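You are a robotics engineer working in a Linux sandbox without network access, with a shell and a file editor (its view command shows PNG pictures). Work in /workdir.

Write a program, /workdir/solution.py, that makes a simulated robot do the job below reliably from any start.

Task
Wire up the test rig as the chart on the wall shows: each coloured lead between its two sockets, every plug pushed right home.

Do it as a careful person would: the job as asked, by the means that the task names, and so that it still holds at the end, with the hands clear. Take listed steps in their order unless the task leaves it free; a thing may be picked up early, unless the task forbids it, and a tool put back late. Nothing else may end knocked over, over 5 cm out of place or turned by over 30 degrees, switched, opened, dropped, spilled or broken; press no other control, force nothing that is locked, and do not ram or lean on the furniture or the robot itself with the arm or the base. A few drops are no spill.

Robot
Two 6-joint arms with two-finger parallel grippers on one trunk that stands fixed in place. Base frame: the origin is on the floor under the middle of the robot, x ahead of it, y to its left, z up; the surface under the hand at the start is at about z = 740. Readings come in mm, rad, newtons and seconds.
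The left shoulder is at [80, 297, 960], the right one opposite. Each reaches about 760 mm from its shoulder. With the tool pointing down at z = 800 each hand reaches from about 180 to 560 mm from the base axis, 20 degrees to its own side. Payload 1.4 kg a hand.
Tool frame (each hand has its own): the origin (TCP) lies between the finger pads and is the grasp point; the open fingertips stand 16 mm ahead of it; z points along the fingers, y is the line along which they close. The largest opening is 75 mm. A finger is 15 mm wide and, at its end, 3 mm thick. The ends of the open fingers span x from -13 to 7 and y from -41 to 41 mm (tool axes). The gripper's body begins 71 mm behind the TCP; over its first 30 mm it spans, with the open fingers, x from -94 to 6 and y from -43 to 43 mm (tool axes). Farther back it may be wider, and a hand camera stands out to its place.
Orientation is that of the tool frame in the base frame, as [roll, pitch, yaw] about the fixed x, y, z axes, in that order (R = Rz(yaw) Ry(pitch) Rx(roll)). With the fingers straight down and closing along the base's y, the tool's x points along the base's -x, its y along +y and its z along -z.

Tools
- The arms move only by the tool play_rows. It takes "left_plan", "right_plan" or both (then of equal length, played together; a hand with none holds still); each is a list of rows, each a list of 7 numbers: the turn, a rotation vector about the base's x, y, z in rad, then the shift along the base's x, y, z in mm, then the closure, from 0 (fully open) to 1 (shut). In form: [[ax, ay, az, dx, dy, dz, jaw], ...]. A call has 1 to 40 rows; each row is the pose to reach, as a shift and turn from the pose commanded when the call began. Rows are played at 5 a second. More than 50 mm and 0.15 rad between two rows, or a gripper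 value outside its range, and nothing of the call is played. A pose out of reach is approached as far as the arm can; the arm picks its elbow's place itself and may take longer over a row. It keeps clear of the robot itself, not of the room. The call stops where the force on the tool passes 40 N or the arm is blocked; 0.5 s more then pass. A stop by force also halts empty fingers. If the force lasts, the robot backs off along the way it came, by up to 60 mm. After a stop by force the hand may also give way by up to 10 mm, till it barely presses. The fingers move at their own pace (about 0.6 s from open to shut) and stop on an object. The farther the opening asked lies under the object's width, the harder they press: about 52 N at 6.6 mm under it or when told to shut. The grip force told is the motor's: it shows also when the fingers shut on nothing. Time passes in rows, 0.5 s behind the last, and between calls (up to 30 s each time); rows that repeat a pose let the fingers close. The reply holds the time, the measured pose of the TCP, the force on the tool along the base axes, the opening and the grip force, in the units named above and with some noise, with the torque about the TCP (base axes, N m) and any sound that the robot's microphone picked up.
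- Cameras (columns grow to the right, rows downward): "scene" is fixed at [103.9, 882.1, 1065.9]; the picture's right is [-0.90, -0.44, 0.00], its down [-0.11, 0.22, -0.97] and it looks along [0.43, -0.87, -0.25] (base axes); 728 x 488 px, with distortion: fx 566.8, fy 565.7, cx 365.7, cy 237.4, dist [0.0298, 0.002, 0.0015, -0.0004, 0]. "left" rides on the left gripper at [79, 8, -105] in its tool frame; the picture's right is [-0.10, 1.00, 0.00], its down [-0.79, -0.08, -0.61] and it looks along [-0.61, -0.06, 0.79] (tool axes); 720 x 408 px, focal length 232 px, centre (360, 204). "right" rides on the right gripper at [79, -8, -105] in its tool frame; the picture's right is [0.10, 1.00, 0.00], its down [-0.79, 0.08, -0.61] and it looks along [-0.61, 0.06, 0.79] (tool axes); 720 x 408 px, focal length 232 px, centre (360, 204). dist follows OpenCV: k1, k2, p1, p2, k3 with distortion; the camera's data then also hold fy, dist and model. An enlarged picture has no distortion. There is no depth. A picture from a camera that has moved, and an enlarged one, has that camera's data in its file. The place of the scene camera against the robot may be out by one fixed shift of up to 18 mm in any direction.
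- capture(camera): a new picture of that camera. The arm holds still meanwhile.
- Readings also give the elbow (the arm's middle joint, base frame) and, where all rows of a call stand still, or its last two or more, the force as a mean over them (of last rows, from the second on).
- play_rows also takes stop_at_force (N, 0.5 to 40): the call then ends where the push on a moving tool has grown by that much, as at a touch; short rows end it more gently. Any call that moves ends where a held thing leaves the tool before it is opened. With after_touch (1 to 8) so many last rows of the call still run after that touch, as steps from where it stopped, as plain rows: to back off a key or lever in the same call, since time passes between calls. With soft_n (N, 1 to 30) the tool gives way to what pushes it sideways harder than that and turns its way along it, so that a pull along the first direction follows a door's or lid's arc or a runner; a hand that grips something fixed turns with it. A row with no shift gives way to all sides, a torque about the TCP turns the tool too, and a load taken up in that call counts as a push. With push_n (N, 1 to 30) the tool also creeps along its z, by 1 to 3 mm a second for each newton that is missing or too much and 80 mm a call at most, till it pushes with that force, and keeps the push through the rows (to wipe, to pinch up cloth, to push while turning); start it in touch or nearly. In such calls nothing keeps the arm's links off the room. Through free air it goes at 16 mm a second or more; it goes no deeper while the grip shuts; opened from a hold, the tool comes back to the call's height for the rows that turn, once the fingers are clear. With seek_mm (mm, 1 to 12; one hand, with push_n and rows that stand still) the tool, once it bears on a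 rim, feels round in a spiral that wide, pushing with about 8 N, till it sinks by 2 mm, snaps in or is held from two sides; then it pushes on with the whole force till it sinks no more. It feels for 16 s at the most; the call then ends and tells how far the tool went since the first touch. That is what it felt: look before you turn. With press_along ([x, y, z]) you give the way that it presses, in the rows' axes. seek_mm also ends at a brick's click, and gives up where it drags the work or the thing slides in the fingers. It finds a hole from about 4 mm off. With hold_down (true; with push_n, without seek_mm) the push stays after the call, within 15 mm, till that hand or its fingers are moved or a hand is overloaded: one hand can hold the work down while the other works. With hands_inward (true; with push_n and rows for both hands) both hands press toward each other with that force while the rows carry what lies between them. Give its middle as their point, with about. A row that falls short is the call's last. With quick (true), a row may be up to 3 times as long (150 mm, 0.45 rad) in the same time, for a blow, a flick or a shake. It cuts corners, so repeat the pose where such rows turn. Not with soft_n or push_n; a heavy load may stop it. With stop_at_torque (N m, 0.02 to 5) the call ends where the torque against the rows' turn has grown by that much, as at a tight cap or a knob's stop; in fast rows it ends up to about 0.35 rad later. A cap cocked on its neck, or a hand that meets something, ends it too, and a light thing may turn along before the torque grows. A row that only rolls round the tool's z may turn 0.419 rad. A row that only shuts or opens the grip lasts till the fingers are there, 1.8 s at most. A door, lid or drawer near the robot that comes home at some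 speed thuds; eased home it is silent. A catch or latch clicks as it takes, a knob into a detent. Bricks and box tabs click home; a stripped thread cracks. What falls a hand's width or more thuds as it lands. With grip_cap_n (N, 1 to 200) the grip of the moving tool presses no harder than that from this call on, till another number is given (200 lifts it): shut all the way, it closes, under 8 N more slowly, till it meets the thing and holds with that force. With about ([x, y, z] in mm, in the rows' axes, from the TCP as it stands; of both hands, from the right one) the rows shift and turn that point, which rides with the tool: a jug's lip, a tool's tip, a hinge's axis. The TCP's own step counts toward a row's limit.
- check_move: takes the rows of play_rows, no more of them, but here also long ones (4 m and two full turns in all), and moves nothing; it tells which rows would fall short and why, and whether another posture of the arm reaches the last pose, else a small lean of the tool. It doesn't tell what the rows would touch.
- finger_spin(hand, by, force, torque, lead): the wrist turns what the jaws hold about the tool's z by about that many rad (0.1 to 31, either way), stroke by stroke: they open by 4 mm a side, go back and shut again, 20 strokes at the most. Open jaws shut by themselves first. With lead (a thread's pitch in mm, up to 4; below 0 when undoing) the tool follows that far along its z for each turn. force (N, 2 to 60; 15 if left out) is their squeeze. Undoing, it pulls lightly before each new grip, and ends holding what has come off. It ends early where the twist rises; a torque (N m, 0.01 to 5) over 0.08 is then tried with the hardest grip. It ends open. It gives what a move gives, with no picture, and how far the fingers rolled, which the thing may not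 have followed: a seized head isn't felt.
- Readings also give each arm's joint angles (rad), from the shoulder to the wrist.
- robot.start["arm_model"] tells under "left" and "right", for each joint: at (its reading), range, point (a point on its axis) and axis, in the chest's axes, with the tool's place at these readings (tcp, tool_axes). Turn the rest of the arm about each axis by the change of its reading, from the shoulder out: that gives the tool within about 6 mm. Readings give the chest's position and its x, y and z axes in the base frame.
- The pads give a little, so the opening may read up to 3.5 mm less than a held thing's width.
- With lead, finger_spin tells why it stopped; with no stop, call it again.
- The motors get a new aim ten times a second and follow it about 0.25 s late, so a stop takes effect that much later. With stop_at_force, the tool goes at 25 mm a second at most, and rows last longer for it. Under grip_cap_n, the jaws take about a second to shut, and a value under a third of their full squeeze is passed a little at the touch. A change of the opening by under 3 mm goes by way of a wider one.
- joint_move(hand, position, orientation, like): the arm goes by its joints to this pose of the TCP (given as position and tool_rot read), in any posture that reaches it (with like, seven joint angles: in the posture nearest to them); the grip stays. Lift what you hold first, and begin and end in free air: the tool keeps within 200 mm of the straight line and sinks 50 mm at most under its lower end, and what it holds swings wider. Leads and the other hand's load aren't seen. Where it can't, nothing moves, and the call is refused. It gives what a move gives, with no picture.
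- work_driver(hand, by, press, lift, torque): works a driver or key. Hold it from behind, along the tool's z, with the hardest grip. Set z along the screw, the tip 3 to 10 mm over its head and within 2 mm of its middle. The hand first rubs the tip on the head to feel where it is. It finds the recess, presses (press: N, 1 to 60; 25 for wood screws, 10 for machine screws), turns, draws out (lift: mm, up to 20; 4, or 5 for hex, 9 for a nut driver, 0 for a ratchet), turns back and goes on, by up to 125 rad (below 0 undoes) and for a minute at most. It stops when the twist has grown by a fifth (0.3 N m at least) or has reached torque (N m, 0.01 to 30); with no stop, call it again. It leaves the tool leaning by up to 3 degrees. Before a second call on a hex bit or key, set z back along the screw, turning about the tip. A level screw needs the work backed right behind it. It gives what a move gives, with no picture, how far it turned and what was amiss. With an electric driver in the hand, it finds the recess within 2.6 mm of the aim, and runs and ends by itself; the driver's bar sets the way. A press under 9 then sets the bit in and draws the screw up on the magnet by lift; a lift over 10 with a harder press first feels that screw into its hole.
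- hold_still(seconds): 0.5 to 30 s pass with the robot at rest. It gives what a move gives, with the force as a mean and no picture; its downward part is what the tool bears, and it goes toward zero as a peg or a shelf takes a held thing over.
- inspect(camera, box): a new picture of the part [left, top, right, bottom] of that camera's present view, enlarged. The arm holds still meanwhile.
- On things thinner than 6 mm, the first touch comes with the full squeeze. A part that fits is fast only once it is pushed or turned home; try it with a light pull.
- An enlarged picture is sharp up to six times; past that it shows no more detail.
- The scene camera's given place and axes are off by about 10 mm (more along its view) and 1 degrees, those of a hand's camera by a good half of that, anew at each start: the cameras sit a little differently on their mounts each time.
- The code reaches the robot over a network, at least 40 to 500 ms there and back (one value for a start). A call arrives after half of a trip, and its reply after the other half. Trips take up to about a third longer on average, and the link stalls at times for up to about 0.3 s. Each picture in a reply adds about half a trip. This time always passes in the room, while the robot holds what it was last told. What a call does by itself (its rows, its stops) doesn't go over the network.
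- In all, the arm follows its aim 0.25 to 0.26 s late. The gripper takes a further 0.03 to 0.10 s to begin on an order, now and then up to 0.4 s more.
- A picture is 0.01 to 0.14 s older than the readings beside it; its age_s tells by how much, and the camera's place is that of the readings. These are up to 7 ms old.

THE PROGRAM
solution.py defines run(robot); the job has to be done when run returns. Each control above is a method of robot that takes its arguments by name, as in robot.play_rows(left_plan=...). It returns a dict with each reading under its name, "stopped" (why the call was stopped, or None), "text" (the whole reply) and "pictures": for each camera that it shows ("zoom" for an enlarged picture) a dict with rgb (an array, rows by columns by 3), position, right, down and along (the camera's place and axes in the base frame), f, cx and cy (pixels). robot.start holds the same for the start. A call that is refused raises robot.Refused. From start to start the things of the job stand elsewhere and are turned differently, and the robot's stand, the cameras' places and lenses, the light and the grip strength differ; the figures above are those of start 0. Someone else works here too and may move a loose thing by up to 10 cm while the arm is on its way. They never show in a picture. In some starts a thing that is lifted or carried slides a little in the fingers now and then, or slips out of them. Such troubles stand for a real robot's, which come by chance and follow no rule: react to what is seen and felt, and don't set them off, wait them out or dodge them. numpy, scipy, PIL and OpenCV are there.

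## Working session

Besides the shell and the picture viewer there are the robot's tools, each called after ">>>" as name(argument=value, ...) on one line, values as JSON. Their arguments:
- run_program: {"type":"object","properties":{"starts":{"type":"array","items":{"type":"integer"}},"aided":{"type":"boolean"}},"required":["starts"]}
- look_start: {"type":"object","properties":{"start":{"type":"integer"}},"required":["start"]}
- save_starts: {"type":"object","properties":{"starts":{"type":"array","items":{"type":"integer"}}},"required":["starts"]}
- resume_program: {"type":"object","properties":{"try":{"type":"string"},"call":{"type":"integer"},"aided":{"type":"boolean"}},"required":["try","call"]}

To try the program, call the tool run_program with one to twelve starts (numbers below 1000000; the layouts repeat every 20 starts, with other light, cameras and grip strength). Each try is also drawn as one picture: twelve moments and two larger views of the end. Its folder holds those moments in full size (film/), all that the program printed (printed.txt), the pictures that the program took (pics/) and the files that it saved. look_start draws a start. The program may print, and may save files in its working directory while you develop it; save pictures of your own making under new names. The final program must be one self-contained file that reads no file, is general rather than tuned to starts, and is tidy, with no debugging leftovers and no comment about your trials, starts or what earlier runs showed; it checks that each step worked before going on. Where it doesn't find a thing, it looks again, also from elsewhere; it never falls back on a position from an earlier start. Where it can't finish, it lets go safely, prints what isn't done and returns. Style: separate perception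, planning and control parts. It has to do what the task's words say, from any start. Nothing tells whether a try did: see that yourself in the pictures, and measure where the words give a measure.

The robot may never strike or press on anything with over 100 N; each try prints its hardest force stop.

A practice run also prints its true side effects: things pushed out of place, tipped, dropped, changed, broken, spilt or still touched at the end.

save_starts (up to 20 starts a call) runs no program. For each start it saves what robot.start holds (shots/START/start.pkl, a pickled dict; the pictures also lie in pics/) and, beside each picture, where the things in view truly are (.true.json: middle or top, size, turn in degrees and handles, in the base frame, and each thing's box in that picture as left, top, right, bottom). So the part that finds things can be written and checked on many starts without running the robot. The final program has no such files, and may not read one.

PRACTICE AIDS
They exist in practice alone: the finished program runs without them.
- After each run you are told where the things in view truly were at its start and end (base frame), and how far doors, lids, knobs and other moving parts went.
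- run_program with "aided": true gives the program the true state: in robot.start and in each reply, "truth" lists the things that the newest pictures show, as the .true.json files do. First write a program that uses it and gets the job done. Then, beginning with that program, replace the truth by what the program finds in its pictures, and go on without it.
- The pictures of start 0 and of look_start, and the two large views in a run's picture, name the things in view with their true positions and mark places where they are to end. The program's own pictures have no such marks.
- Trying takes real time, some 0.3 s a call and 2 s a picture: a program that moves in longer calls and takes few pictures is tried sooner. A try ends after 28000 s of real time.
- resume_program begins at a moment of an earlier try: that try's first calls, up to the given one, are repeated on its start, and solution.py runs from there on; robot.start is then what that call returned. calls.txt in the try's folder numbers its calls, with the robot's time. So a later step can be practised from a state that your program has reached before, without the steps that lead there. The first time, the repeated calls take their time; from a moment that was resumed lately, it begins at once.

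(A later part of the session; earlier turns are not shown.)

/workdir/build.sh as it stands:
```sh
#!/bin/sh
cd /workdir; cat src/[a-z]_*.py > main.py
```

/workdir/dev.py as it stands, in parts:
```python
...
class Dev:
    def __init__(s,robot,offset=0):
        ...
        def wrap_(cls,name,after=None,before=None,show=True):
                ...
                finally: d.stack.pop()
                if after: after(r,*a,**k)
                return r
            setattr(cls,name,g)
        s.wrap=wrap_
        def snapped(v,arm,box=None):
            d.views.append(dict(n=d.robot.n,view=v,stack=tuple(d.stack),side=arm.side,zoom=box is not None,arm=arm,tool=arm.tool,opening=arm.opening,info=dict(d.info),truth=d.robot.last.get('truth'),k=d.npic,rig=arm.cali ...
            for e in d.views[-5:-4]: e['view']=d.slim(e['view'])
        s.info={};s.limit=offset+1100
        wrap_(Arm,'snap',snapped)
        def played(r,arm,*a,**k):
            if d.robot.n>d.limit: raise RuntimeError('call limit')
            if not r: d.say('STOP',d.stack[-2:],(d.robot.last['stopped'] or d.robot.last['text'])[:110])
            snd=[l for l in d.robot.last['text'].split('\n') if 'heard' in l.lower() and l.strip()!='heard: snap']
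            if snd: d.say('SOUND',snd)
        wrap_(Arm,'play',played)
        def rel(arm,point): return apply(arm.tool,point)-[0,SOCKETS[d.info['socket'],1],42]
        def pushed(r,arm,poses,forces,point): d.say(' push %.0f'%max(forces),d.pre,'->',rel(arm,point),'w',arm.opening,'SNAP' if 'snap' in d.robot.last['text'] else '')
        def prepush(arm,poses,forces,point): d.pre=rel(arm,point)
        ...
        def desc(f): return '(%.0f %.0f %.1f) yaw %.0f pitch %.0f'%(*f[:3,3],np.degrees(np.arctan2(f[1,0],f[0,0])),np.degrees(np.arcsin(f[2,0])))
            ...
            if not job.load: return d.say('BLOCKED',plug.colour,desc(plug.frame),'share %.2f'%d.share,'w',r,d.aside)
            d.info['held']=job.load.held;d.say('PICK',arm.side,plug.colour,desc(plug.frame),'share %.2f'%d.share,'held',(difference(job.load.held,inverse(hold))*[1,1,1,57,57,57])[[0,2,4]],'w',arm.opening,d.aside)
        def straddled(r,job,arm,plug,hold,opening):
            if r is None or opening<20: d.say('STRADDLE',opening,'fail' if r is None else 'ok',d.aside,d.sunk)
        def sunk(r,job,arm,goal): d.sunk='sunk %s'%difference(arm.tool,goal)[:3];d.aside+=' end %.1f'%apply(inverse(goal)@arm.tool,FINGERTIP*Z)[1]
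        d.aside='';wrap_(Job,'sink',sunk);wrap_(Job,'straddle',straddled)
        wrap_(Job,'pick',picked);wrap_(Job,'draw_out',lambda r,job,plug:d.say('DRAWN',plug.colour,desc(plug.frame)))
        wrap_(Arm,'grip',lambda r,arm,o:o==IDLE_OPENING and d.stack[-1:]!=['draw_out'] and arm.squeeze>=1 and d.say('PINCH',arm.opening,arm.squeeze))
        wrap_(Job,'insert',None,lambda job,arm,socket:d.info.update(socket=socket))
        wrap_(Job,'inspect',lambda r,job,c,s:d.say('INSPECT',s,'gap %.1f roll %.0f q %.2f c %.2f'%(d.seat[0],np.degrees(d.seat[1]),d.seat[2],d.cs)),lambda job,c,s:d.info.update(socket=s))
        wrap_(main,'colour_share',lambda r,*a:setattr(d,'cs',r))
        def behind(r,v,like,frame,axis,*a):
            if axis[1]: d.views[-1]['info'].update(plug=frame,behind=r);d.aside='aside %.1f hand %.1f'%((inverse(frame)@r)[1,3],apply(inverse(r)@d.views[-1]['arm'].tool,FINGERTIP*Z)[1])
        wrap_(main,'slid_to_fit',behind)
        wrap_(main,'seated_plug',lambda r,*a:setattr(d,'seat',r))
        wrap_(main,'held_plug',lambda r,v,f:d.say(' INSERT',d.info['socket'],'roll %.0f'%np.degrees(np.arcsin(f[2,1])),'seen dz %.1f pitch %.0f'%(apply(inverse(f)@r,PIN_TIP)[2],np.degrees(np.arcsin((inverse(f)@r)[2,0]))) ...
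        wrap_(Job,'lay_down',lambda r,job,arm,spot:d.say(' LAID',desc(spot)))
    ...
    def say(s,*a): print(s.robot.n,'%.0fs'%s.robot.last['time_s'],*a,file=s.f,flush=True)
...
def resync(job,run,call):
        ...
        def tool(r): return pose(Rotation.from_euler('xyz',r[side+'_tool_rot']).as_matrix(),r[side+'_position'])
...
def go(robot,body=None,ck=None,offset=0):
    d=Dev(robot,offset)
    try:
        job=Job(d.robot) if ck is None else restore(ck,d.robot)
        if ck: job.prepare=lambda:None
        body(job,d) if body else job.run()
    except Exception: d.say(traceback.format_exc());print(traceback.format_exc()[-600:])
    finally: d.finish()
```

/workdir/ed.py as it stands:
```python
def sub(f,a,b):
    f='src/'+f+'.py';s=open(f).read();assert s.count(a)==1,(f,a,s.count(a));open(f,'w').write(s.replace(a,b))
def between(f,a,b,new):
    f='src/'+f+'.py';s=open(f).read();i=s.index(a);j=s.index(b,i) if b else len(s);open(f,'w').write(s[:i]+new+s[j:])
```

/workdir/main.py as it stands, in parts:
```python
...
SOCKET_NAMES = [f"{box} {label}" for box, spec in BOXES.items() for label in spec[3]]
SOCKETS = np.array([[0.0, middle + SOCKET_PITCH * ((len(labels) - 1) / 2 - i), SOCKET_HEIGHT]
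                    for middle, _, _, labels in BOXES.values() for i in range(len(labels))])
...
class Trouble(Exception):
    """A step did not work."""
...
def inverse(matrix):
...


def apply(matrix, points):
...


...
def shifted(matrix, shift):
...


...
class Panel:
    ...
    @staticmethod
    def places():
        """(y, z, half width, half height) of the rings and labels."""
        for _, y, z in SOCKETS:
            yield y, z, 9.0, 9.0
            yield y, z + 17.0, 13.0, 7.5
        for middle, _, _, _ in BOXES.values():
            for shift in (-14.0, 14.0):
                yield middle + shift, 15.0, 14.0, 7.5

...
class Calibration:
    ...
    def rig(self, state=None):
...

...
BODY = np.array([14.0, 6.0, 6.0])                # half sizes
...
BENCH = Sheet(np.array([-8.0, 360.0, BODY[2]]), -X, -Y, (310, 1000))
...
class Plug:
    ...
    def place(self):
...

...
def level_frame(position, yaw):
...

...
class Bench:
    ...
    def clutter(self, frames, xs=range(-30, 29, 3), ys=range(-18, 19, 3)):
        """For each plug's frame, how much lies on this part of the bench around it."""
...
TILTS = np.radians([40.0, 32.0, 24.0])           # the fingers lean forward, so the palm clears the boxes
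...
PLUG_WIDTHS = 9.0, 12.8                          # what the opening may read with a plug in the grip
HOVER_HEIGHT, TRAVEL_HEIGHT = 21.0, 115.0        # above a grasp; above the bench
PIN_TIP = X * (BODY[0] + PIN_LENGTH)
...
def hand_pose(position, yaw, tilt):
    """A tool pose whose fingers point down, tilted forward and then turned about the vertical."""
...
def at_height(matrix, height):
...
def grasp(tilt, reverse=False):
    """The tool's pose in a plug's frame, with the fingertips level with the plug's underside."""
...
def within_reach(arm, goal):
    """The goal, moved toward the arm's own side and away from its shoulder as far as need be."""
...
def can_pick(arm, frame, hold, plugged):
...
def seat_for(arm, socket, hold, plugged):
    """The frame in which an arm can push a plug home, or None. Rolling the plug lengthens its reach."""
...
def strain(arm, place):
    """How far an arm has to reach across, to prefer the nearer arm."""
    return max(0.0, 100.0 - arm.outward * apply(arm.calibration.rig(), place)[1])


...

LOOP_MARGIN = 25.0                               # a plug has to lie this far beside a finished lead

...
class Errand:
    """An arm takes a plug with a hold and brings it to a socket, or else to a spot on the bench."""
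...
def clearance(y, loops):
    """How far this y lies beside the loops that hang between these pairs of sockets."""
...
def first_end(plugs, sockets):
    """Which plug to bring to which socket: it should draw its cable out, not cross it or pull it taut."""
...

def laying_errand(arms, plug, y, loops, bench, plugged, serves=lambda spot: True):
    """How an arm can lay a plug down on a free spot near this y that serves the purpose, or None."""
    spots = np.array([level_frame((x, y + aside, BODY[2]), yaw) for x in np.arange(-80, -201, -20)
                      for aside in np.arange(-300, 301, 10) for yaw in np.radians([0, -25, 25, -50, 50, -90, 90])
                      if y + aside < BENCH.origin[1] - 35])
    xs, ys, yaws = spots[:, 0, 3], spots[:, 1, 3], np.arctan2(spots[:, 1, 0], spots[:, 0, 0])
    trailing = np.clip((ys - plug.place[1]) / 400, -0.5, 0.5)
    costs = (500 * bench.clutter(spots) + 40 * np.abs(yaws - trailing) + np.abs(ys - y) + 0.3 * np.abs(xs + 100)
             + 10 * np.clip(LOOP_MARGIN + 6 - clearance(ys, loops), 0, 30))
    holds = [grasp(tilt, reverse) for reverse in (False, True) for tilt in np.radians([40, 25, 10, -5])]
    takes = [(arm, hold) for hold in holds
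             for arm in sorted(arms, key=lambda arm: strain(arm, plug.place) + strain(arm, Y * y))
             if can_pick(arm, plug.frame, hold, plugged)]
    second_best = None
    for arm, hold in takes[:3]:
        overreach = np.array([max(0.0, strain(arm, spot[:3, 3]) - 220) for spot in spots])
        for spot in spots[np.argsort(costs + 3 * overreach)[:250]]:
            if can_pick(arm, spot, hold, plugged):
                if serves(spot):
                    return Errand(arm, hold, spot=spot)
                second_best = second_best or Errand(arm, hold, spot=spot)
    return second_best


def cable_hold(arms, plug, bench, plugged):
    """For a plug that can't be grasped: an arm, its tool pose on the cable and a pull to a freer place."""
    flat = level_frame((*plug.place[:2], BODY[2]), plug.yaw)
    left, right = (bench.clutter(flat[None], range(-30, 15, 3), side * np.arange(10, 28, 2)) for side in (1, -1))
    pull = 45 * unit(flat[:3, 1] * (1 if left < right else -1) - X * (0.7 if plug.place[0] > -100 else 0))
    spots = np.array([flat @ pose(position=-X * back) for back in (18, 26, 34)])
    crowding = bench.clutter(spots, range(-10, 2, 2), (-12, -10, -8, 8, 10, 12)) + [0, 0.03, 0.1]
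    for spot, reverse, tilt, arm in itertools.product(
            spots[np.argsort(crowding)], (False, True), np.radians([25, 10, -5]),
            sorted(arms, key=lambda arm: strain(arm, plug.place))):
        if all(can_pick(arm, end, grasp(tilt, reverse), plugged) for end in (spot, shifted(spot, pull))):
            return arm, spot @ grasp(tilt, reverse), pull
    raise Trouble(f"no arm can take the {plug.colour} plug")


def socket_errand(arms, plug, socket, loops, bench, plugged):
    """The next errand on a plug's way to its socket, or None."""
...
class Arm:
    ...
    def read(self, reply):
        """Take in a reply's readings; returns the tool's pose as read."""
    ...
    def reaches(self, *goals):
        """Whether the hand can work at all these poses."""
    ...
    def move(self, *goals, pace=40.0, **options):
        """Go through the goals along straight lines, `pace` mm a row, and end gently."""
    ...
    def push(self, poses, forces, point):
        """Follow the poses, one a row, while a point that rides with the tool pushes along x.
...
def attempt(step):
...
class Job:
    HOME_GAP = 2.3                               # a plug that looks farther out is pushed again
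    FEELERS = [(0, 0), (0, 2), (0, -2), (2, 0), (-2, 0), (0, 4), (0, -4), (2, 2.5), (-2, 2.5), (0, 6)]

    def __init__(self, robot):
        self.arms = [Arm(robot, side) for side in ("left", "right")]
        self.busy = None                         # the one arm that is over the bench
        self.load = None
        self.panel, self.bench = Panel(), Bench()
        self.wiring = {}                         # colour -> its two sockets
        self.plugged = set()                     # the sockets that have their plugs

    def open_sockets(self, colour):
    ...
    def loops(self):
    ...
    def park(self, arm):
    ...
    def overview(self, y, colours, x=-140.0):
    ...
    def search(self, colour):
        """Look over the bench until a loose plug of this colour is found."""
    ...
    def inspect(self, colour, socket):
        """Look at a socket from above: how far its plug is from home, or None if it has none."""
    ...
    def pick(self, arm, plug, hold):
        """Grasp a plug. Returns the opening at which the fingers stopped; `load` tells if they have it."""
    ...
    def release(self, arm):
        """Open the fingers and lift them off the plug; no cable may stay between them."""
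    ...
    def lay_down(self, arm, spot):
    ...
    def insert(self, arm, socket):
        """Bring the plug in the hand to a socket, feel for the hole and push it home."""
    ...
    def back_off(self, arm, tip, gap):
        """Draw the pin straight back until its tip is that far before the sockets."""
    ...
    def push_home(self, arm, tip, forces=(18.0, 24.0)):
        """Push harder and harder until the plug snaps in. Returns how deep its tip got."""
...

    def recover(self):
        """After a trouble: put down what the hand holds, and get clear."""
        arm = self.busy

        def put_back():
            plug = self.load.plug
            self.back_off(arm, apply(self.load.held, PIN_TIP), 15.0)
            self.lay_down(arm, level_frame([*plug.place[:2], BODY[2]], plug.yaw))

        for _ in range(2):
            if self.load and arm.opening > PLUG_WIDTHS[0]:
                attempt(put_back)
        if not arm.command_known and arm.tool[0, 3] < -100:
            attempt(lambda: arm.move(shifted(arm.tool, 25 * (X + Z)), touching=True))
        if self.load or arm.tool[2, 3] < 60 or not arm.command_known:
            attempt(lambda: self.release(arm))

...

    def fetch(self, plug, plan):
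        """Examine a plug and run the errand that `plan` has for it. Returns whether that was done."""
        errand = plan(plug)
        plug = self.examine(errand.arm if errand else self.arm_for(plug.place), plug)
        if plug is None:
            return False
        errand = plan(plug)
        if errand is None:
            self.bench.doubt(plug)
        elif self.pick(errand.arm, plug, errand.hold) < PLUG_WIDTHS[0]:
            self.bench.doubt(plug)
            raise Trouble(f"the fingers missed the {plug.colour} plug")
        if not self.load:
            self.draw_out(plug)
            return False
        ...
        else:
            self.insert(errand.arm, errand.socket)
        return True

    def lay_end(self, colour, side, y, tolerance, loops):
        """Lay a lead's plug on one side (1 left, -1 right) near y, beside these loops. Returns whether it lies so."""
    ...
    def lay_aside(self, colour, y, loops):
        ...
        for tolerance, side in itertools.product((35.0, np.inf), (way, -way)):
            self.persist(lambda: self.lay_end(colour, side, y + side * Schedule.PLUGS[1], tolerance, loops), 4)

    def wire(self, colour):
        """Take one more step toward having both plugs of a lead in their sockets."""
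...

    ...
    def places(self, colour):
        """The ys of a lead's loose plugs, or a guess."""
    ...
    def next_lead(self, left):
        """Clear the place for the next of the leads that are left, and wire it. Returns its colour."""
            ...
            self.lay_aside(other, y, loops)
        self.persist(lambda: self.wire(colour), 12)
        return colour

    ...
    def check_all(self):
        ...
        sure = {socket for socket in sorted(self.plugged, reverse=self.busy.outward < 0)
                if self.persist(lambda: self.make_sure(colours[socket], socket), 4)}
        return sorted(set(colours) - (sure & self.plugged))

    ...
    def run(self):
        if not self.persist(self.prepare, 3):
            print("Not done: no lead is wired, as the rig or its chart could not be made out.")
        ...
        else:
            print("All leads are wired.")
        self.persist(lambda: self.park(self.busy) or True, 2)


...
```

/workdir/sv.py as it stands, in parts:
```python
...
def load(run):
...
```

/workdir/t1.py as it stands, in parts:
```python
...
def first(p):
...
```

View /workdir/shots/19/pics/000_scene.png

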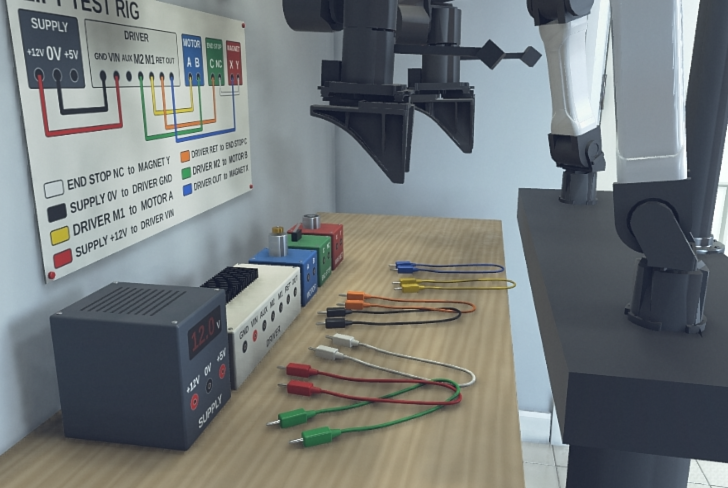

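```bash
cd /workdir && cp -r src bak/src5 && cat > /tmp/e3.py <<'E'
import sys; sys.path.insert(0,'/workdir')
from ed import *
between('g_plan','def laying_errand','def cable_hold','''def free_spots(arm, start, y, loops, bench):
    """Frames on the bench near this y for a plug that an arm brings from the y `start`, the best first."""
    spots = np.array([level_frame((x, y + aside, BODY[2]), yaw) for x in np.arange(-80, -201, -20)
                      for aside in np.arange(-300, 301, 10) for yaw in np.radians([0, -25, 25, -50, 50, -90, 90])
                      if y + aside < BENCH.origin[1] - 35])
    xs, ys, yaws = spots[:, 0, 3], spots[:, 1, 3], np.arctan2(spots[:, 1, 0], spots[:, 0, 0])
    trailing = np.clip((ys - start) / 400, -0.5, 0.5)
    costs = (500 * bench.clutter(spots) + 40 * np.abs(yaws - trailing) + np.abs(ys - y) + 0.3 * np.abs(xs + 100)
             + 10 * np.clip(LOOP_MARGIN + 6 - clearance(ys, loops), 0, 30)
             + 3 * np.maximum(strain(arm, spots[:, :3, 3]) - 220, 0))
    return spots[np.argsort(costs)]


def laying_errand(arms, plug, y, loops, bench, plugged, serves=lambda spot: True):
    """How an arm can lay a plug down on a free spot near this y that serves the purpose, or None."""
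    holds = [grasp(tilt, reverse) for reverse in (False, True) for tilt in np.radians([40, 25, 10, -5])]
    takes = [(arm, hold) for hold in holds
             for arm in sorted(arms, key=lambda arm: strain(arm, plug.place) + strain(arm, Y * y))
             if can_pick(arm, plug.frame, hold, plugged)]
    second_best = None
    for arm, hold in takes[:3]:
        for spot in free_spots(arm, plug.place[1], y, loops, bench)[:250]:
            if can_pick(arm, spot, hold, plugged):
                if serves(spot):
                    return Errand(arm, hold, spot=spot)
                second_best = second_best or Errand(arm, hold, spot=spot)
    return second_best


def lifting_way(arm, start, y, loops, bench):
    """How to lift a lead clear by its plug at the y `start`, and lower its other plug near this y.

    Returns the spot for that plug and the tool's poses: the highest, at touching down, and drawing back.
    """
    for spot in free_spots(arm, start, y, loops, bench):
        x, y, _ = spot[:3, 3]
        way = [hand_pose((x + 70, y, LEAD_LENGTH + above), 0, np.radians(85)) for above in (90, 0)]
        if arm.reaches(*way):
            return spot, way + [within_reach(arm, hand_pose((x - 100, (y + start) / 2, 230), 0, TILTS[0]))]
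    raise Trouble(f"the {arm.side} arm can't lift the lead")


''')
sub('g_plan','''    return max(0.0, 100.0 - arm.outward * apply(arm.calibration.rig(), place)[1])''','''    return np.maximum(0.0, 100.0 - arm.outward * apply(arm.calibration.rig(), place)[..., 1])''')
sub('g_plan','''LOOP_MARGIN = 25.0 ''','''LEAD_LENGTH = 450.0
LOOP_MARGIN = 25.0 ''')
between('m_job','    def recover(self):','    def fetch(','''    def pull_out(self, arm, tip):
        """Pull harder and harder until the plug leaves its socket. Returns whether it did."""
        shares = np.array([0.3, 0.6, 0.8, 0.95, 1, 1, 1, 0.6, 0.2, 0, 0])
        for force in (12.0, 20.0, 28.0):
            arm.push([shifted(arm.tool, -X * min(k, 6)) for k in range(11)], -force * shares, tip)
            if apply(arm.tool, tip)[0] < 4:
                self.back_off(arm, tip, 15.0)
                return True
        return False

    def take_seated(self, colour, socket, gap):
        """Grasp the plug in a socket. Returns the arm; `load` tells if it has the plug."""
        hold = grasp(TILTS[0])
        for arm in sorted(self.arms, key=lambda arm: strain(arm, SOCKETS[socket])):
            seat = seat_for(arm, socket, hold, self.plugged)
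            if seat is not None:
                if self.pick(arm, Plug(colour, shifted(seat, -gap * X)), hold) < PLUG_WIDTHS[0]:
                    self.plugged.discard(socket)
                return arm
        raise Trouble(f"no arm reaches the plug in {SOCKET_NAMES[socket]}")

    def put_back(self, arm):
        """Lay the plug in the hand on a free spot near where it came from."""
        y, held = self.load.plug.place[1], self.load.held
        self.back_off(arm, apply(held, PIN_TIP), 15.0)
        for spot in free_spots(arm, y, y, self.loops(), self.bench):
            if can_pick(arm, spot, inverse(held), self.plugged):
                self.lay_down(arm, spot)
                return

    def recover(self):
        """After a trouble: put down what the hand holds, and get clear."""
        arm = self.busy
        for _ in range(2):
            if self.load and arm.opening > PLUG_WIDTHS[0]:
                attempt(lambda: self.put_back(arm))
        if not arm.command_known and arm.tool[0, 3] < -100:
            attempt(lambda: arm.move(shifted(arm.tool, 25 * (X + Z)), touching=True))
        if self.load or arm.tool[2, 3] < 60 or not arm.command_known:
            attempt(lambda: self.release(arm))

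    # -- the steps of the job --

    def persist(self, step, patience):
        """Repeat a step until it tells that it is done. A try in vain costs one patience, a trouble two."""
        while patience > 0 and self.setbacks < self.MOST_SETBACKS:
            try:
                if step():
                    return True
            except Trouble as trouble:
                print(trouble)
                self.recover()
                patience -= 1
            patience -= 1
            self.setbacks += 1
        return False

''')
between('m_job','    def wire(self','    def places(','''    def advance(self, colour):
        """Bring one of a lead's plugs to a socket or nearer to it. Returns whether that was done."""
        if not self.open_sockets(colour):
            return True
        if not self.bench.lying[colour]:
            self.search(colour)
        plug, socket = first_end(self.bench.lying[colour], self.open_sockets(colour))
        return self.fetch(plug, lambda plug: socket_errand(self.arms, plug, socket, self.loops(), self.bench,
                                                           self.plugged))

    def lift_out(self, colour):
        """Unplug a lead's one seated plug, lift the lead clear of any that it is caught in, and plug it in again."""
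        if len(self.open_sockets(colour)) != 1:
            return True
        socket, other = sorted(self.wiring[colour], key=lambda socket: socket not in self.plugged)
        arm = self.take_seated(colour, socket, 0.0)
        if not self.load:
            return False
        if not self.pull_out(arm, apply(self.load.held, PIN_TIP)):
            self.release(arm)
            return False
        self.plugged.discard(socket)
        spot, way = lifting_way(arm, *SOCKETS[[socket, other], 1], self.loops(), self.bench)
        self.bench.lying[colour] = [Plug(colour, spot)]
        self.bench.doubts[colour].clear()
        arm.move(at_height(arm.tool, TRAVEL_HEIGHT), way[0], pace=25, touching=True)
        arm.move(*way[1:], pace=15)
        self.insert(arm, socket)
        return True

    def wire(self, colour):
        """Bring both plugs of a lead to their sockets."""
        for _ in range(8):
            if not self.persist(lambda: self.advance(colour), 3):
                self.persist(lambda: self.lift_out(colour), 2)

    def make_sure(self, colour, socket):
        """Look whether a socket's plug is home; if it stands out, push it in again."""
        gap = self.inspect(colour, socket)
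        if gap is None:
            self.plugged.discard(socket)
        if gap is None or gap < self.HOME_GAP:
            return True
        arm = self.take_seated(colour, socket, gap)
        if self.load:
            self.push_home(arm, apply(self.load.held, PIN_TIP), (18.0, 24.0, 28.0))
            self.release(arm)
        return socket not in self.plugged

''')
sub('m_job','''            self.insert(errand.arm, errand.socket)
        return True''','''            self.insert(errand.arm, errand.socket)
            if not errand.arm.heard_snap:
                self.persist(lambda: self.make_sure(plug.colour, errand.socket), 4)
        return True''')
sub('m_job','self.persist(lambda: self.wire(colour), 12)','self.wire(colour)')
sub('m_job','tolerance, loops), 4)','tolerance, loops), 5)')
sub('m_job','self.make_sure(colours[socket], socket), 4)','self.make_sure(colours[socket], socket), 5)')
sub('m_job','if not self.persist(self.prepare, 3):','if not self.persist(self.prepare, 6):')
sub('m_job','''        self.persist(lambda: self.park(self.busy) or True, 2)''','''        self.setbacks = 0
        self.persist(lambda: self.park(self.busy) or True, 4)''')
sub('m_job','''    FEELERS =''','''    MOST_SETBACKS = 80                           # tries in vain, after which the job is given up
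    FEELERS =''')
sub('m_job','''        self.load = None
        self.panel''','''        self.load, self.setbacks = None, 0
        self.panel''')
E
python3 /tmp/e3.py && ./build.sh && python3 - <<'E'
s=open('/workdir/dev.py').read()
s=s.replace("s.limit=offset+1100","s.limit=offset+1200")
s=s.replace("        wrap_(Job,'insert',None,","""        wrap_(Job,'lift_out',None,lambda job,c:len(job.open_sockets(c))==1 and (d.say('LIFT',c),d.info.update(socket=[k for k in job.wiring[c] if k in job.plugged][0])))
        wrap_(main,'lifting_way',lambda r,*a:d.say(' way',desc(r[0]),[w[:3,3] for w in r[1]]))
        wrap_(Job,'insert',None,""")
s=s.replace("' push %.0f'%max(forces)","' push %.0f'%max(forces,key=abs)")
s=s.replace("if ck: job.prepare=lambda:None","if ck: job.prepare=lambda:None;job.setbacks=0")
open('/workdir/dev.py','w').write(s)
E
ls runs/021_start99/*.ck; awk '$1+0>=322 && $1+0<=350' runs/021_start99/trace.txt | cut -c1-140; sed -n 340,349p runs/021_start99/calls.txt | cut -c1-100; cat devlib.py | head -40
```

```text
runs/021_start99/ck165.ck
runs/021_start99/ck257.ck
runs/021_start99/ck28.ck
runs/021_start99/ck322.ck
runs/021_start99/ck559.ck
runs/021_start99/ck830.ck
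runs/021_start99/ck886.ck
runs/021_start99/ck935.ck
runs/021_start99/ck972.ck
324 586s PLAN 3.6 orange green yellow blue {'gre': [274, 290], 'ora': [-82, 200], 'yel': [-412, -448], 'blu': [-488, -526]}
336 605s PICK left orange (-87 -83 6.0) yaw -61 pitch -0 share 1.00 held [ 0.4  1.1 -0.2] w 10.9 aside 0.0 hand 1.1 end 0.7
340 612s  INSERT 12 roll 0 seen dz 0.1 pitch 0
342 618s  push 8 [-3.2  0.1  0.1] -> [7.9 0.3 0.2] w 10.9 
343 621s  push 18 [7.9 0.3 0.2] -> [13.3  0.4 -0.2] w 10.9 SNAP
349 631s EXAMINE none orange (-46 200 6.0) yaw 23 pitch 0 ['(-78 56 6.0) yaw 90 pitch 0']
340 611.9 s inspect
341 614.7 s play_rows
342 617.6 s play_rows
343 620.8 s play_rows
344 622.0 s play_rows
345 623.4 s play_rows
346 625.2 s play_rows
347 626.4 s play_rows
348 630.6 s play_rows
349 630.8 s capture
import numpy as np, pickle, time
from scipy.spatial.transform import Rotation as Rot
np.set_printoptions(precision=2,suppress=True,linewidth=200)
DOWN=np.diag([-1.,1,-1])
def ori(yaw,tilt,roll=0):
    return (Rot.from_euler('z',yaw,degrees=True)*Rot.from_euler('x',roll,degrees=True)*Rot.from_euler('y',-tilt,degrees=True)).as_matrix()@DOWN
class Log:
    """wraps robot, logs all replies (without pixels)"""
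    def __init__(s,robot):
        s.r=robot; s.start=robot.start; s.Refused=robot.Refused; s.n=0; s.log=[s.strip('start',{},robot.start)]; s.last=dict(robot.start)
    def strip(s,name,kw,r):
        d={k:v for k,v in r.items() if k!='pictures'}
        d['pictures']={c:{a:b for a,b in p.items() if a!='rgb'} for c,p in r.get('pictures',{}).items()}
        return dict(n=s.n,name=name,kw=kw,r=d)
    def __getattr__(s,name):
        f=getattr(s.r,name)
        def g(**kw):
            s.n+=1
            r=f(**kw); s.log.append(s.strip(name,kw,r)); s.last.update({k:v for k,v in r.items() if k!='pictures'}); return r
        return g
    def save(s): pickle.dump(s.log,open('log.pkl','wb'))
class Arm:
    def __init__(s,robot,h):
        s.robot=robot;s.h=h;s.jaw=0.
        s.cp,s.cR=s.p,s.R
    @property
    def p(s): return np.array(s.robot.last[s.h+'_position'])
    @property
    def R(s): return Rot.from_euler('xyz',s.robot.last[s.h+'_tool_rot']).as_matrix()
    @property
    def F(s): return np.array(s.robot.last[s.h+'_contact_force'])
    def rel(s,d,w=(0,0,0),jaw=None,step=35,hold=0,n=None,**kw):
        d=np.array(d,float);w=np.array(w,float)
        if jaw is not None: s.jaw=jaw
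        if n is None: n=int(max(1,np.ceil(np.linalg.norm(d)/step),np.ceil(np.linalg.norm(w)/.11)))
        rows=[[*map(float,w*i/n),*map(float,d*i/n),s.jaw] for i in range(1,n+1)]
        rows+=[rows[-1]]*hold
        r=s.robot.play_rows(**{s.h+'_plan':rows},**kw)
        s.cp=s.cp+d;s.cR=Rot.from_rotvec(w).as_matrix()@s.cR
        if r['stopped']: print('stopped',r['stopped'])
```

```bash
cd /workdir && cat > solution.py <<'E'
import sys; sys.path.insert(0,'/workdir')
import dev
def run(robot):
    def body(job,d):
        dev.resync(job,'/workdir/runs/021_start99',322)
        left=['green','orange','yellow','blue']
        while 'green' in left or 'orange' in left: left.remove(job.next_lead(left))
        job.overview(-60,[])
    dev.go(robot,body,'/workdir/runs/021_start99/ck322.ck',322)
E
```

```text
(no output)
```

>>> resume_program(try="021_start99", call=322)

```text
start 99: the program ran to its end; ended at 952 s after 183 calls; force stops 0; side effects: none; picture: runs/022_start99/film.png
truly, at the start (base frame, mm): green test lead middle [315.0, 310.0, 744.0]; green test plug middle [385.0, 392.0, 746.0], turned -58.0 degrees; green test plug middle [418.0, 365.0, 746.0], turned -53.0 degrees; red test lead middle [327.0, 285.0, 745.0]; red test plug middle [429.0, 302.0, 746.0], turned -97.0 degrees; red test plug middle [444.0, 260.0, 746.0], turned -95.0 degrees; white test lead middle [311.0, 217.0, 742.0]; white test plug middle [423.0, 206.0, 746.0], turned -106.0 degrees; white test plug middle [411.0, 166.0, 746.0], turned -106.0 degrees; black test lead middle [335.0, 58.0, 743.0]; black test plug middle [435.0, 112.0, 746.0], turned -73.0 degrees; black test plug middle [444.0, 71.0, 746.0], turned -73.0 degrees; orange test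 lead middle [318.0, 6.0, 743.0]; orange test plug middle [424.0, 35.0, 746.0], turned -83.0 degrees; orange test plug middle [430.0, -5.0, 746.0], turned -87.0 degrees; yellow test lead middle [250.0, -110.0, 742.0]
truly, at the end (base frame, mm): green test lead middle [425.0, 134.0, 778.0]; green test plug middle [486.0, -8.0, 782.0], turned 89.0 degrees; green test plug middle [486.0, 188.0, 782.0], turned -91.0 degrees; red test lead middle [425.0, 283.0, 779.0]; red test plug middle [486.0, 409.0, 782.0], turned 88.0 degrees; red test plug middle [486.0, 252.0, 782.0], turned -90.0 degrees; white test lead middle [387.0, -148.0, 764.0]; white test plug middle [486.0, -196.0, 782.0], turned -90.0 degrees; white test plug middle [486.0, -102.0, 782.0], turned -90.0 degrees; black test lead middle [425.0, 266.0, 779.0]; black test plug middle [486.0, 284.0, 782.0], turned -90.0 degrees; black test plug middle [485.0, 378.0, 782.0], turned -90.0 degrees; orange test lead middle [393.0, 25.0, 768.0]; orange test plug middle [486.0, 124.0, 782.0], turned 93.0 degrees; orange test plug middle [486.0, -70.0, 782.0], turned -90.0 degrees; yellow test lead middle [297.0, -216.0, 742.0]
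```

```bash
cd /workdir; grep -v "^left_\|^right_" runs/022_start99/trace.txt | cut -c1-135
```

```text
324 586s PLAN 3.7 orange yellow blue green {'gre': [292, 280], 'ora': [-84, 200], 'yel': [-410, -448], 'blu': [-488, -520]}
337 611s PICK left orange (-88 -83 6.0) yaw -61 pitch -0 share 1.00 held [ 0.6 -0.1 -0.6] w 10.9 aside 0.0 hand 1.1 end -0.4
341 618s  INSERT 12 roll 0 seen dz -0.0 pitch 0
345 630s   settle [1.4, 1.9, 1.1, 0.7]
346 632s  push 8 [-4.2 -0.7 -0.4] -> [ 7.6  0.9 -0.2] w 10.9 
347 636s  push 18 [ 7.6  0.9 -0.2] -> [12.6  0.8 -0.1] w 10.9 SNAP
353 646s EXAMINE none orange (-46 198 6.0) yaw 15 pitch 0 ['(-76 82 6.0) yaw 82 pitch 0']
365 667s   settle [2.0, 1.6]
367 670s PICK left orange (-80 99 23.9) yaw 82 pitch -9 share 0.65 held [3.3 2.2 0.1] w 10.9 aside 1.0 hand -2.6 end -4.6
371 678s  INSERT 8 roll -3 seen dz -2.8 pitch -0
375 689s   settle [11.6, 3.9, 0.8, 0.4]
376 692s  push 8 [-4.5  0.6 -0.1] -> [ 0.8  1.3 -3.3] w 10.9 
379 699s  push 8 [-3.8 -0.3  0.6] -> [ 0.2 -0.8 -4.5] w 10.9 
382 706s  push 8 [-4.2 -0.5  1.8] -> [ 0.1  0.5 -2.2] w 10.9 
385 713s  push 8 [-3.9 -0.6  1.8] -> [ 0.1 -0.1 -1.9] w 10.9 
388 720s  push 8 [-3.8  0.2 -1.7] -> [ 0.   1.2 -6.8] w 10.9 
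391 726s  push 8 [-3.6  0.4 -2.1] -> [-0.2  0.6 -4. ] w 10.9 
394 733s  push 8 [-4.8  1.8  0.1] -> [ 7.3  2.9 -0.6] w 10.9 
395 737s  push 18 [ 7.3  2.9 -0.6] -> [13.7  2.7 -0.4] w 10.9 SNAP
401 745s PLAN 3.5 green yellow blue {'gre': [274, 292], 'yel': [-412, -448], 'blu': [-488, -524]}
413 765s PICK left green (-73 274 6.0) yaw 57 pitch -0 share 1.00 held [-0.1  0.9 -0.5] w 10.9 aside -0.5 hand 0.6 end 1.9
417 772s  INSERT 6 roll 1 seen dz -0.3 pitch -1
421 784s   settle [0.9, 1.7, 1.0, 0.9]
422 786s  push 8 [-3.4 -0.8  0.3] -> [ 6.5 -0.1 -0.2] w 10.6 
423 790s  push 18 [ 6.5 -0.1 -0.2] -> [12.9  0.3 -0.1] w 10.6 SNAP
437 811s   locate FAILED ['straddle', 'look']
444 823s BLOCKED green (-88 255 8.7) yaw 93 pitch -11 share 0.77 w 14.9 aside 3.5 hand -3.5 end 0.4
454 840s DRAWN green (-88 255 8.7) yaw 93 pitch -11
463 860s   settle [1.8, 1.1]
465 861s   locate FAILED ['straddle', 'look']
467 867s   settle [1.8, 0.1]
469 870s PICK left green (-125 248 6.0) yaw 112 pitch -0 share 0.79 held [1.3 0.6 0.1] w 10.9 aside 4.5 hand -3.0 end 1.4
473 878s  INSERT 11 roll 1 seen dz -4.1 pitch -0
477 890s   settle [4.1, 2.1, 1.5, 0.9]
478 893s  push 8 [-3.8  0.6  0.3] -> [-2.8  0.7 -4.5] w 10.9 
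482 902s   settle [1.3, 0.6, 0.7]
483 905s  push 8 [-4.3 -0.5  0.6] -> [-0.3  1.1 -1.5] w 10.9 
486 912s  push 8 [-3.9 -0.3  2.2] -> [-1.3 -0.5  0.5] w 10.9 
489 918s   settle [0.5, 0.1]
490 921s  push 8 [-4.7  0.   1.9] -> [ 0.5  0.3 -1.5] w 10.9 
493 928s   settle [1.4, 0.7]
494 931s  push 8 [-3.4 -0.5 -2.6] -> [-0.6 -1.4 -4.9] w 10.9 
497 938s   settle [0.8, 0.6]
498 940s  push 8 [-3.7 -0.1 -1.4] -> [ 7.2  0.  -2.2] w 10.9 
499 944s  push 18 [ 7.2  0.  -2.2] -> [13.2  0.3 -2.3] w 10.9 SNAP
505 952s END real 782
```

View /workdir/runs/022_start99/film.png

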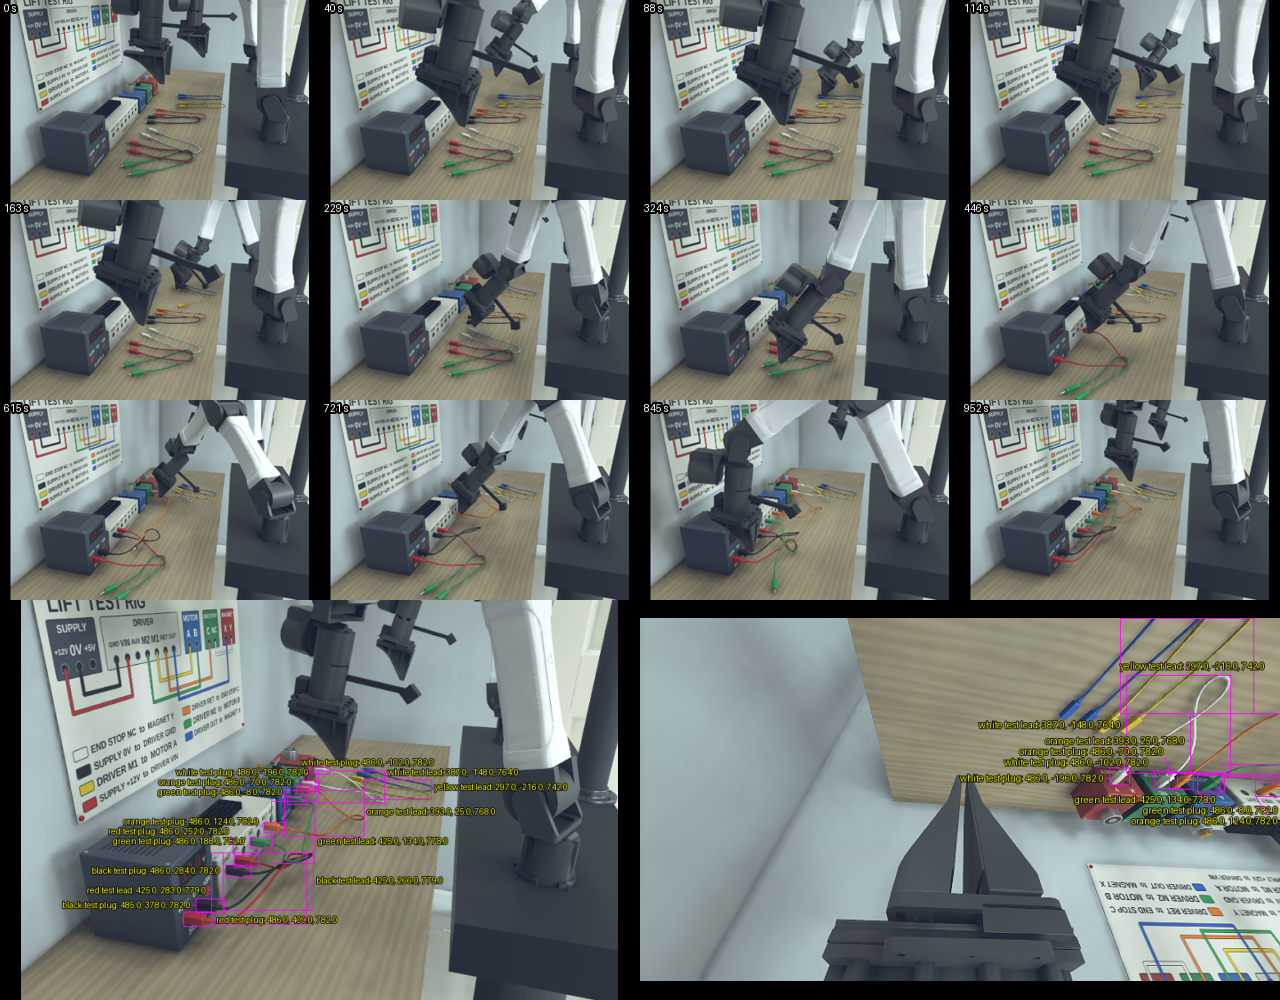

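```bash
cd /workdir && cat > solution.py <<'E'
import sys; sys.path.insert(0,'/workdir')
import dev
def run(robot):
    def body(job,d):
        dev.resync(job,'/workdir/runs/021_start99',322)
        job.overview(-60,['orange'])
        for c in ('orange','green'):
            job.persist(lambda:job.advance(c),3)
            job.persist(lambda:job.lift_out(c),2)
            job.overview(-60,[c])
            job.wire(c)
        job.overview(-60,[])
    dev.go(robot,body,'/workdir/runs/021_start99/ck322.ck',322)
E
```

```text
(no output)
```

>>> resume_program(try="021_start99", call=322)

```text
start 99: the program ran to its end; ended at 904 s after 160 calls; force stops 0; side effects: none; picture: runs/023_start99/film.png
truly, at the start (base frame, mm): green test lead middle [315.0, 310.0, 744.0]; green test plug middle [385.0, 392.0, 746.0], turned -58.0 degrees; green test plug middle [418.0, 365.0, 746.0], turned -53.0 degrees; red test lead middle [327.0, 285.0, 745.0]; red test plug middle [429.0, 302.0, 746.0], turned -97.0 degrees; red test plug middle [444.0, 260.0, 746.0], turned -95.0 degrees; white test lead middle [311.0, 217.0, 742.0]; white test plug middle [423.0, 206.0, 746.0], turned -106.0 degrees; white test plug middle [411.0, 166.0, 746.0], turned -106.0 degrees; black test lead middle [335.0, 58.0, 743.0]; black test plug middle [435.0, 112.0, 746.0], turned -73.0 degrees; black test plug middle [444.0, 71.0, 746.0], turned -73.0 degrees; orange test lead middle [318.0, 6.0, 743.0]; orange test plug middle [424.0, 35.0, 746.0], turned -83.0 degrees; orange test plug middle [430.0, -5.0, 746.0], turned -87.0 degrees; yellow test lead middle [250.0, -110.0, 742.0]
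truly, at the end (base frame, mm): green test lead middle [393.0, 92.0, 764.0]; green test plug middle [486.0, -8.0, 782.0], turned 90.0 degrees; green test plug middle [486.0, 188.0, 782.0], turned -90.0 degrees; red test lead middle [395.0, 311.0, 804.0]; red test plug middle [486.0, 410.0, 782.0], turned -167.0 degrees; red test plug middle [486.0, 252.0, 782.0], turned -90.0 degrees; white test lead middle [387.0, -149.0, 764.0]; white test plug middle [486.0, -196.0, 782.0], turned -90.0 degrees; white test plug middle [486.0, -102.0, 782.0], turned -90.0 degrees; black test lead middle [395.0, 306.0, 766.0]; black test plug middle [486.0, 284.0, 782.0], turned -90.0 degrees; black test plug middle [486.0, 378.0, 782.0], turned -89.0 degrees; orange test lead middle [390.0, 35.0, 761.0]; orange test plug middle [486.0, 124.0, 782.0], turned -91.0 degrees; orange test plug middle [486.0, -70.0, 782.0], turned -90.0 degrees; yellow test lead middle [297.0, -216.0, 742.0]
```

```bash
cd /workdir; grep -v "^left_\|^right_" runs/023_start99/trace.txt | cut -c1-155
```

```text
337 605s PICK left orange (-88 -83 6.0) yaw -61 pitch -0 share 1.00 held [ 0.9 -0.5 -0.5] w 10.9 aside 0.0 hand 1.5 end -0.2
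341 612s  INSERT 12 roll 0 seen dz 0.4 pitch 1
343 618s  push 8 [-4.4  0.3  0.4] -> [ 7.2  0.7 -0.1] w 10.9 
344 622s  push 18 [ 7.2  0.7 -0.1] -> [12.5  0.6 -0.6] w 10.9 SNAP
348 627s LIFT orange
356 647s PICK right orange (-14 -258 42.0) yaw 0 pitch 0 share 1.00 held [ 0.8 -0.9  0.3] w 10.9 aside 1.0 hand -4.9 end 0.7
357 650s SOUND ['heard: pop']
357 650s  push -12 [13.2  1.2  0.5] -> [-3.6  3.4 -3.7] w 10.9 
358 652s  way (-140 -154 6.0) yaw 25 pitch 0 [array([ -70., -154.,  540.]), array([ -70., -154.,  450.]), array([-240., -206.,  230.])]
364 671s  INSERT 12 roll 0 seen dz -0.6 pitch -0
368 683s   settle [1.4, 1.0, 1.9, 0.5]
369 686s  push 8 [-3.8  0.2  0.6] -> [ 7.6  0.1 -0. ] w 10.9 
370 689s  push 18 [ 7.6  0.1 -0. ] -> [13.8 -0.2 -0.5] w 10.9 SNAP
388 721s   settle [1.9, 0.5]
393 732s   settle [2.0, 2.8, 1.1]
395 735s PICK left orange (-190 -52 6.0) yaw 63 pitch -0 share 1.00 held [ 2.8 -0.   0.2] w 10.9 aside 0.5 hand -3.6 end 2.0
399 742s  INSERT 8 roll 1 seen dz 0.8 pitch -1
401 748s  push 8 [-3.9  0.3 -0.2] -> [ 7.1  0.5 -0.3] w 10.9 
402 751s  push 18 [ 7.1  0.5 -0.3] -> [13.5  0.5 -0.6] w 10.9 SNAP
419 779s PICK left green (-74 274 6.0) yaw 54 pitch -0 share 1.00 held [ 1.1 -0.3 -0.1] w 10.9 aside 0.0 hand -2.6 end -0.2
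423 786s  INSERT 6 roll 1 seen dz -0.2 pitch 0
425 792s  push 8 [-4.  -0.2 -0. ] -> [ 7.4 -0.5  0.1] w 10.9 
426 795s  push 18 [ 7.4 -0.5  0.1] -> [13.3  0.  -0. ] w 10.9 SNAP
430 801s LIFT green
433 808s   settle [2.2, 0.6]
437 812s PICK left green (-14 0 42.0) yaw 0 pitch 0 share 1.00 held [-1.9 -0.3 -0.4] w 11.2 aside 0.0 hand 1.3 end 1.9
438 815s SOUND ['heard: pop']
438 815s  push -12 [13.2  0.8 -0.1] -> [-3.7  1.7 -5.2] w 10.9 
439 817s  way (-100 -26 6.0) yaw 0 pitch 0 [array([-30., -26., 540.]), array([-30., -26., 450.]), array([-200.,  -13.,  230.])]
445 834s  INSERT 6 roll -0 seen dz -0.2 pitch -1
447 840s  push 8 [-5.3 -0.4  0.3] -> [ 7.5  0.8 -0.6] w 10.9 
448 844s  push 18 [ 7.5  0.8 -0.6] -> [13.4  0.8 -0.8] w 10.9 SNAP
467 873s PICK left green (-170 -36 6.0) yaw -63 pitch -0 share 0.99 held [-1.7  1.9 -0.5] w 10.9 aside 0.0 hand 2.6 end -2.2
471 880s  INSERT 11 roll -0 seen dz -0.6 pitch -2
474 889s   settle [0.9, 0.9, 0.4]
475 892s  push 8 [-3.7  0.   0.2] -> [ 7.2  0.4 -0.6] w 10.9 
476 895s  push 18 [ 7.2  0.4 -0.6] -> [13.1  0.2 -0.6] w 10.6 SNAP
482 904s END real 582
```

View /workdir/runs/023_start99/film.png

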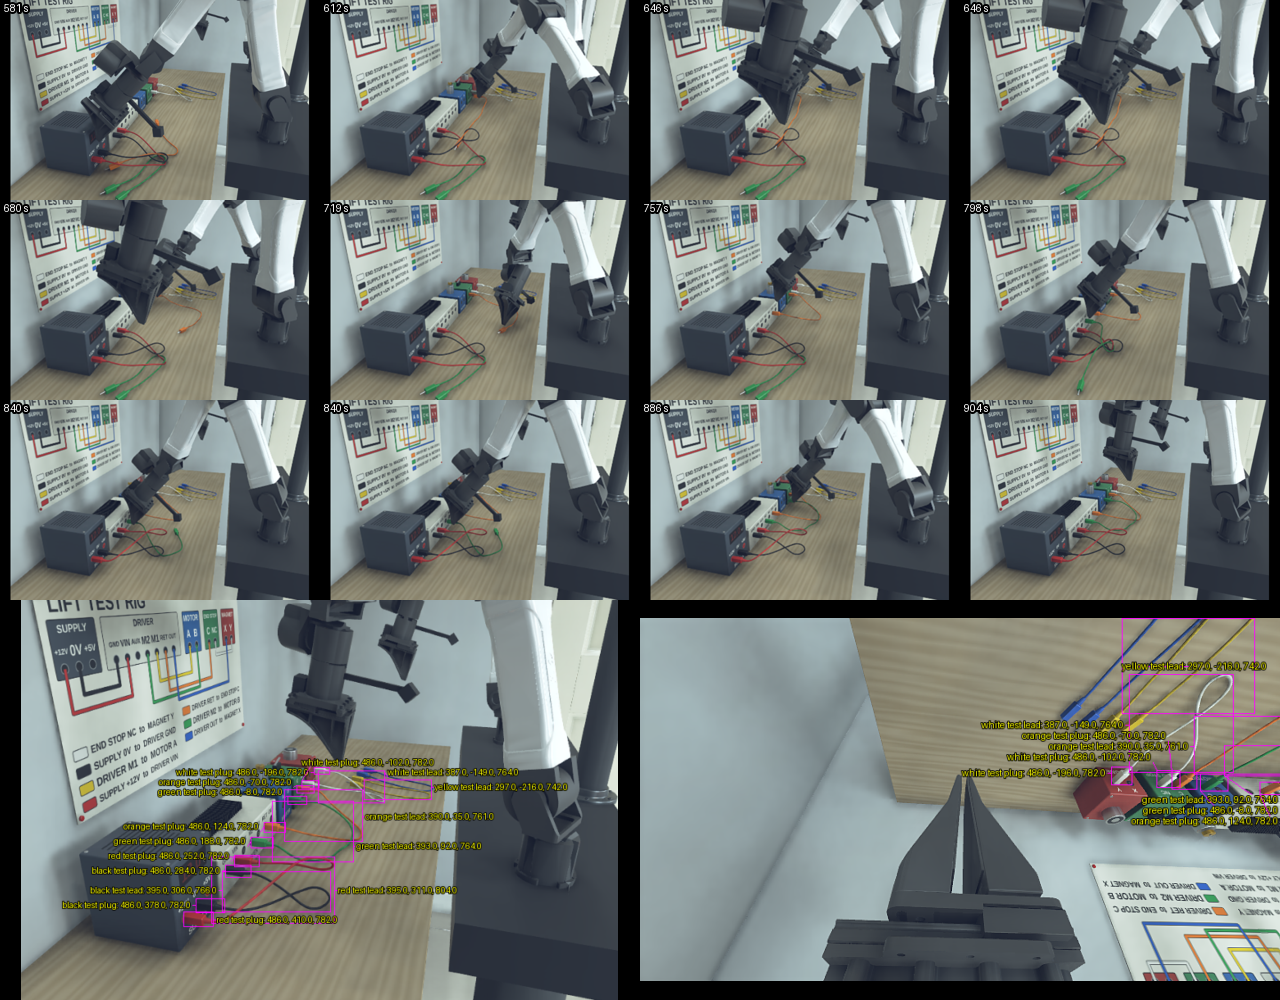

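```bash
cd /workdir && grep -h "PICK\|BLOCKED" runs/01[6-8]_*/trace.txt runs/02[01]_*/trace.txt -H | awk '{z=$(NF>0?0:0)} match($0,/\(-?[0-9]+ -?[0-9]+ [0-9.]+\)/){s=substr($0,RSTART+1,RLENGTH-2);split(s,a," "); if(a[3]>13 && a[1]<-20) print}' | grep -v "start[579]9\|start57" | sed 's/runs.//; s/.trace.txt//; s/held.*//' | cut -c1-110; echo; for d in runs/018_* runs/02[01]_*; do awk -v d=${d#runs/} '/INSERT/{if(n>2)printf "%s ",c":"s":"n; n=0;s=$4;c=$1} /push 8/{n++} END{if(n>2)printf "%s ",c":"s":"n; print "<",d}' $d/trace.txt; done | grep -v "^<"
```

```text
020_start56:185 391s PICK right white (-22 -384 42.0) yaw 0 pitch 0 share 0.77 

283:13:3 < 018_start48
509:7:6 < 018_start51
507:9:7 < 020_start58
229:13:4 < 021_start77
247:15:3 752:11:12 952:7:6 < 021_start79
221:13:3 < 021_start89
242:13:3 < 021_start97
603:11:4 < 021_start99
```

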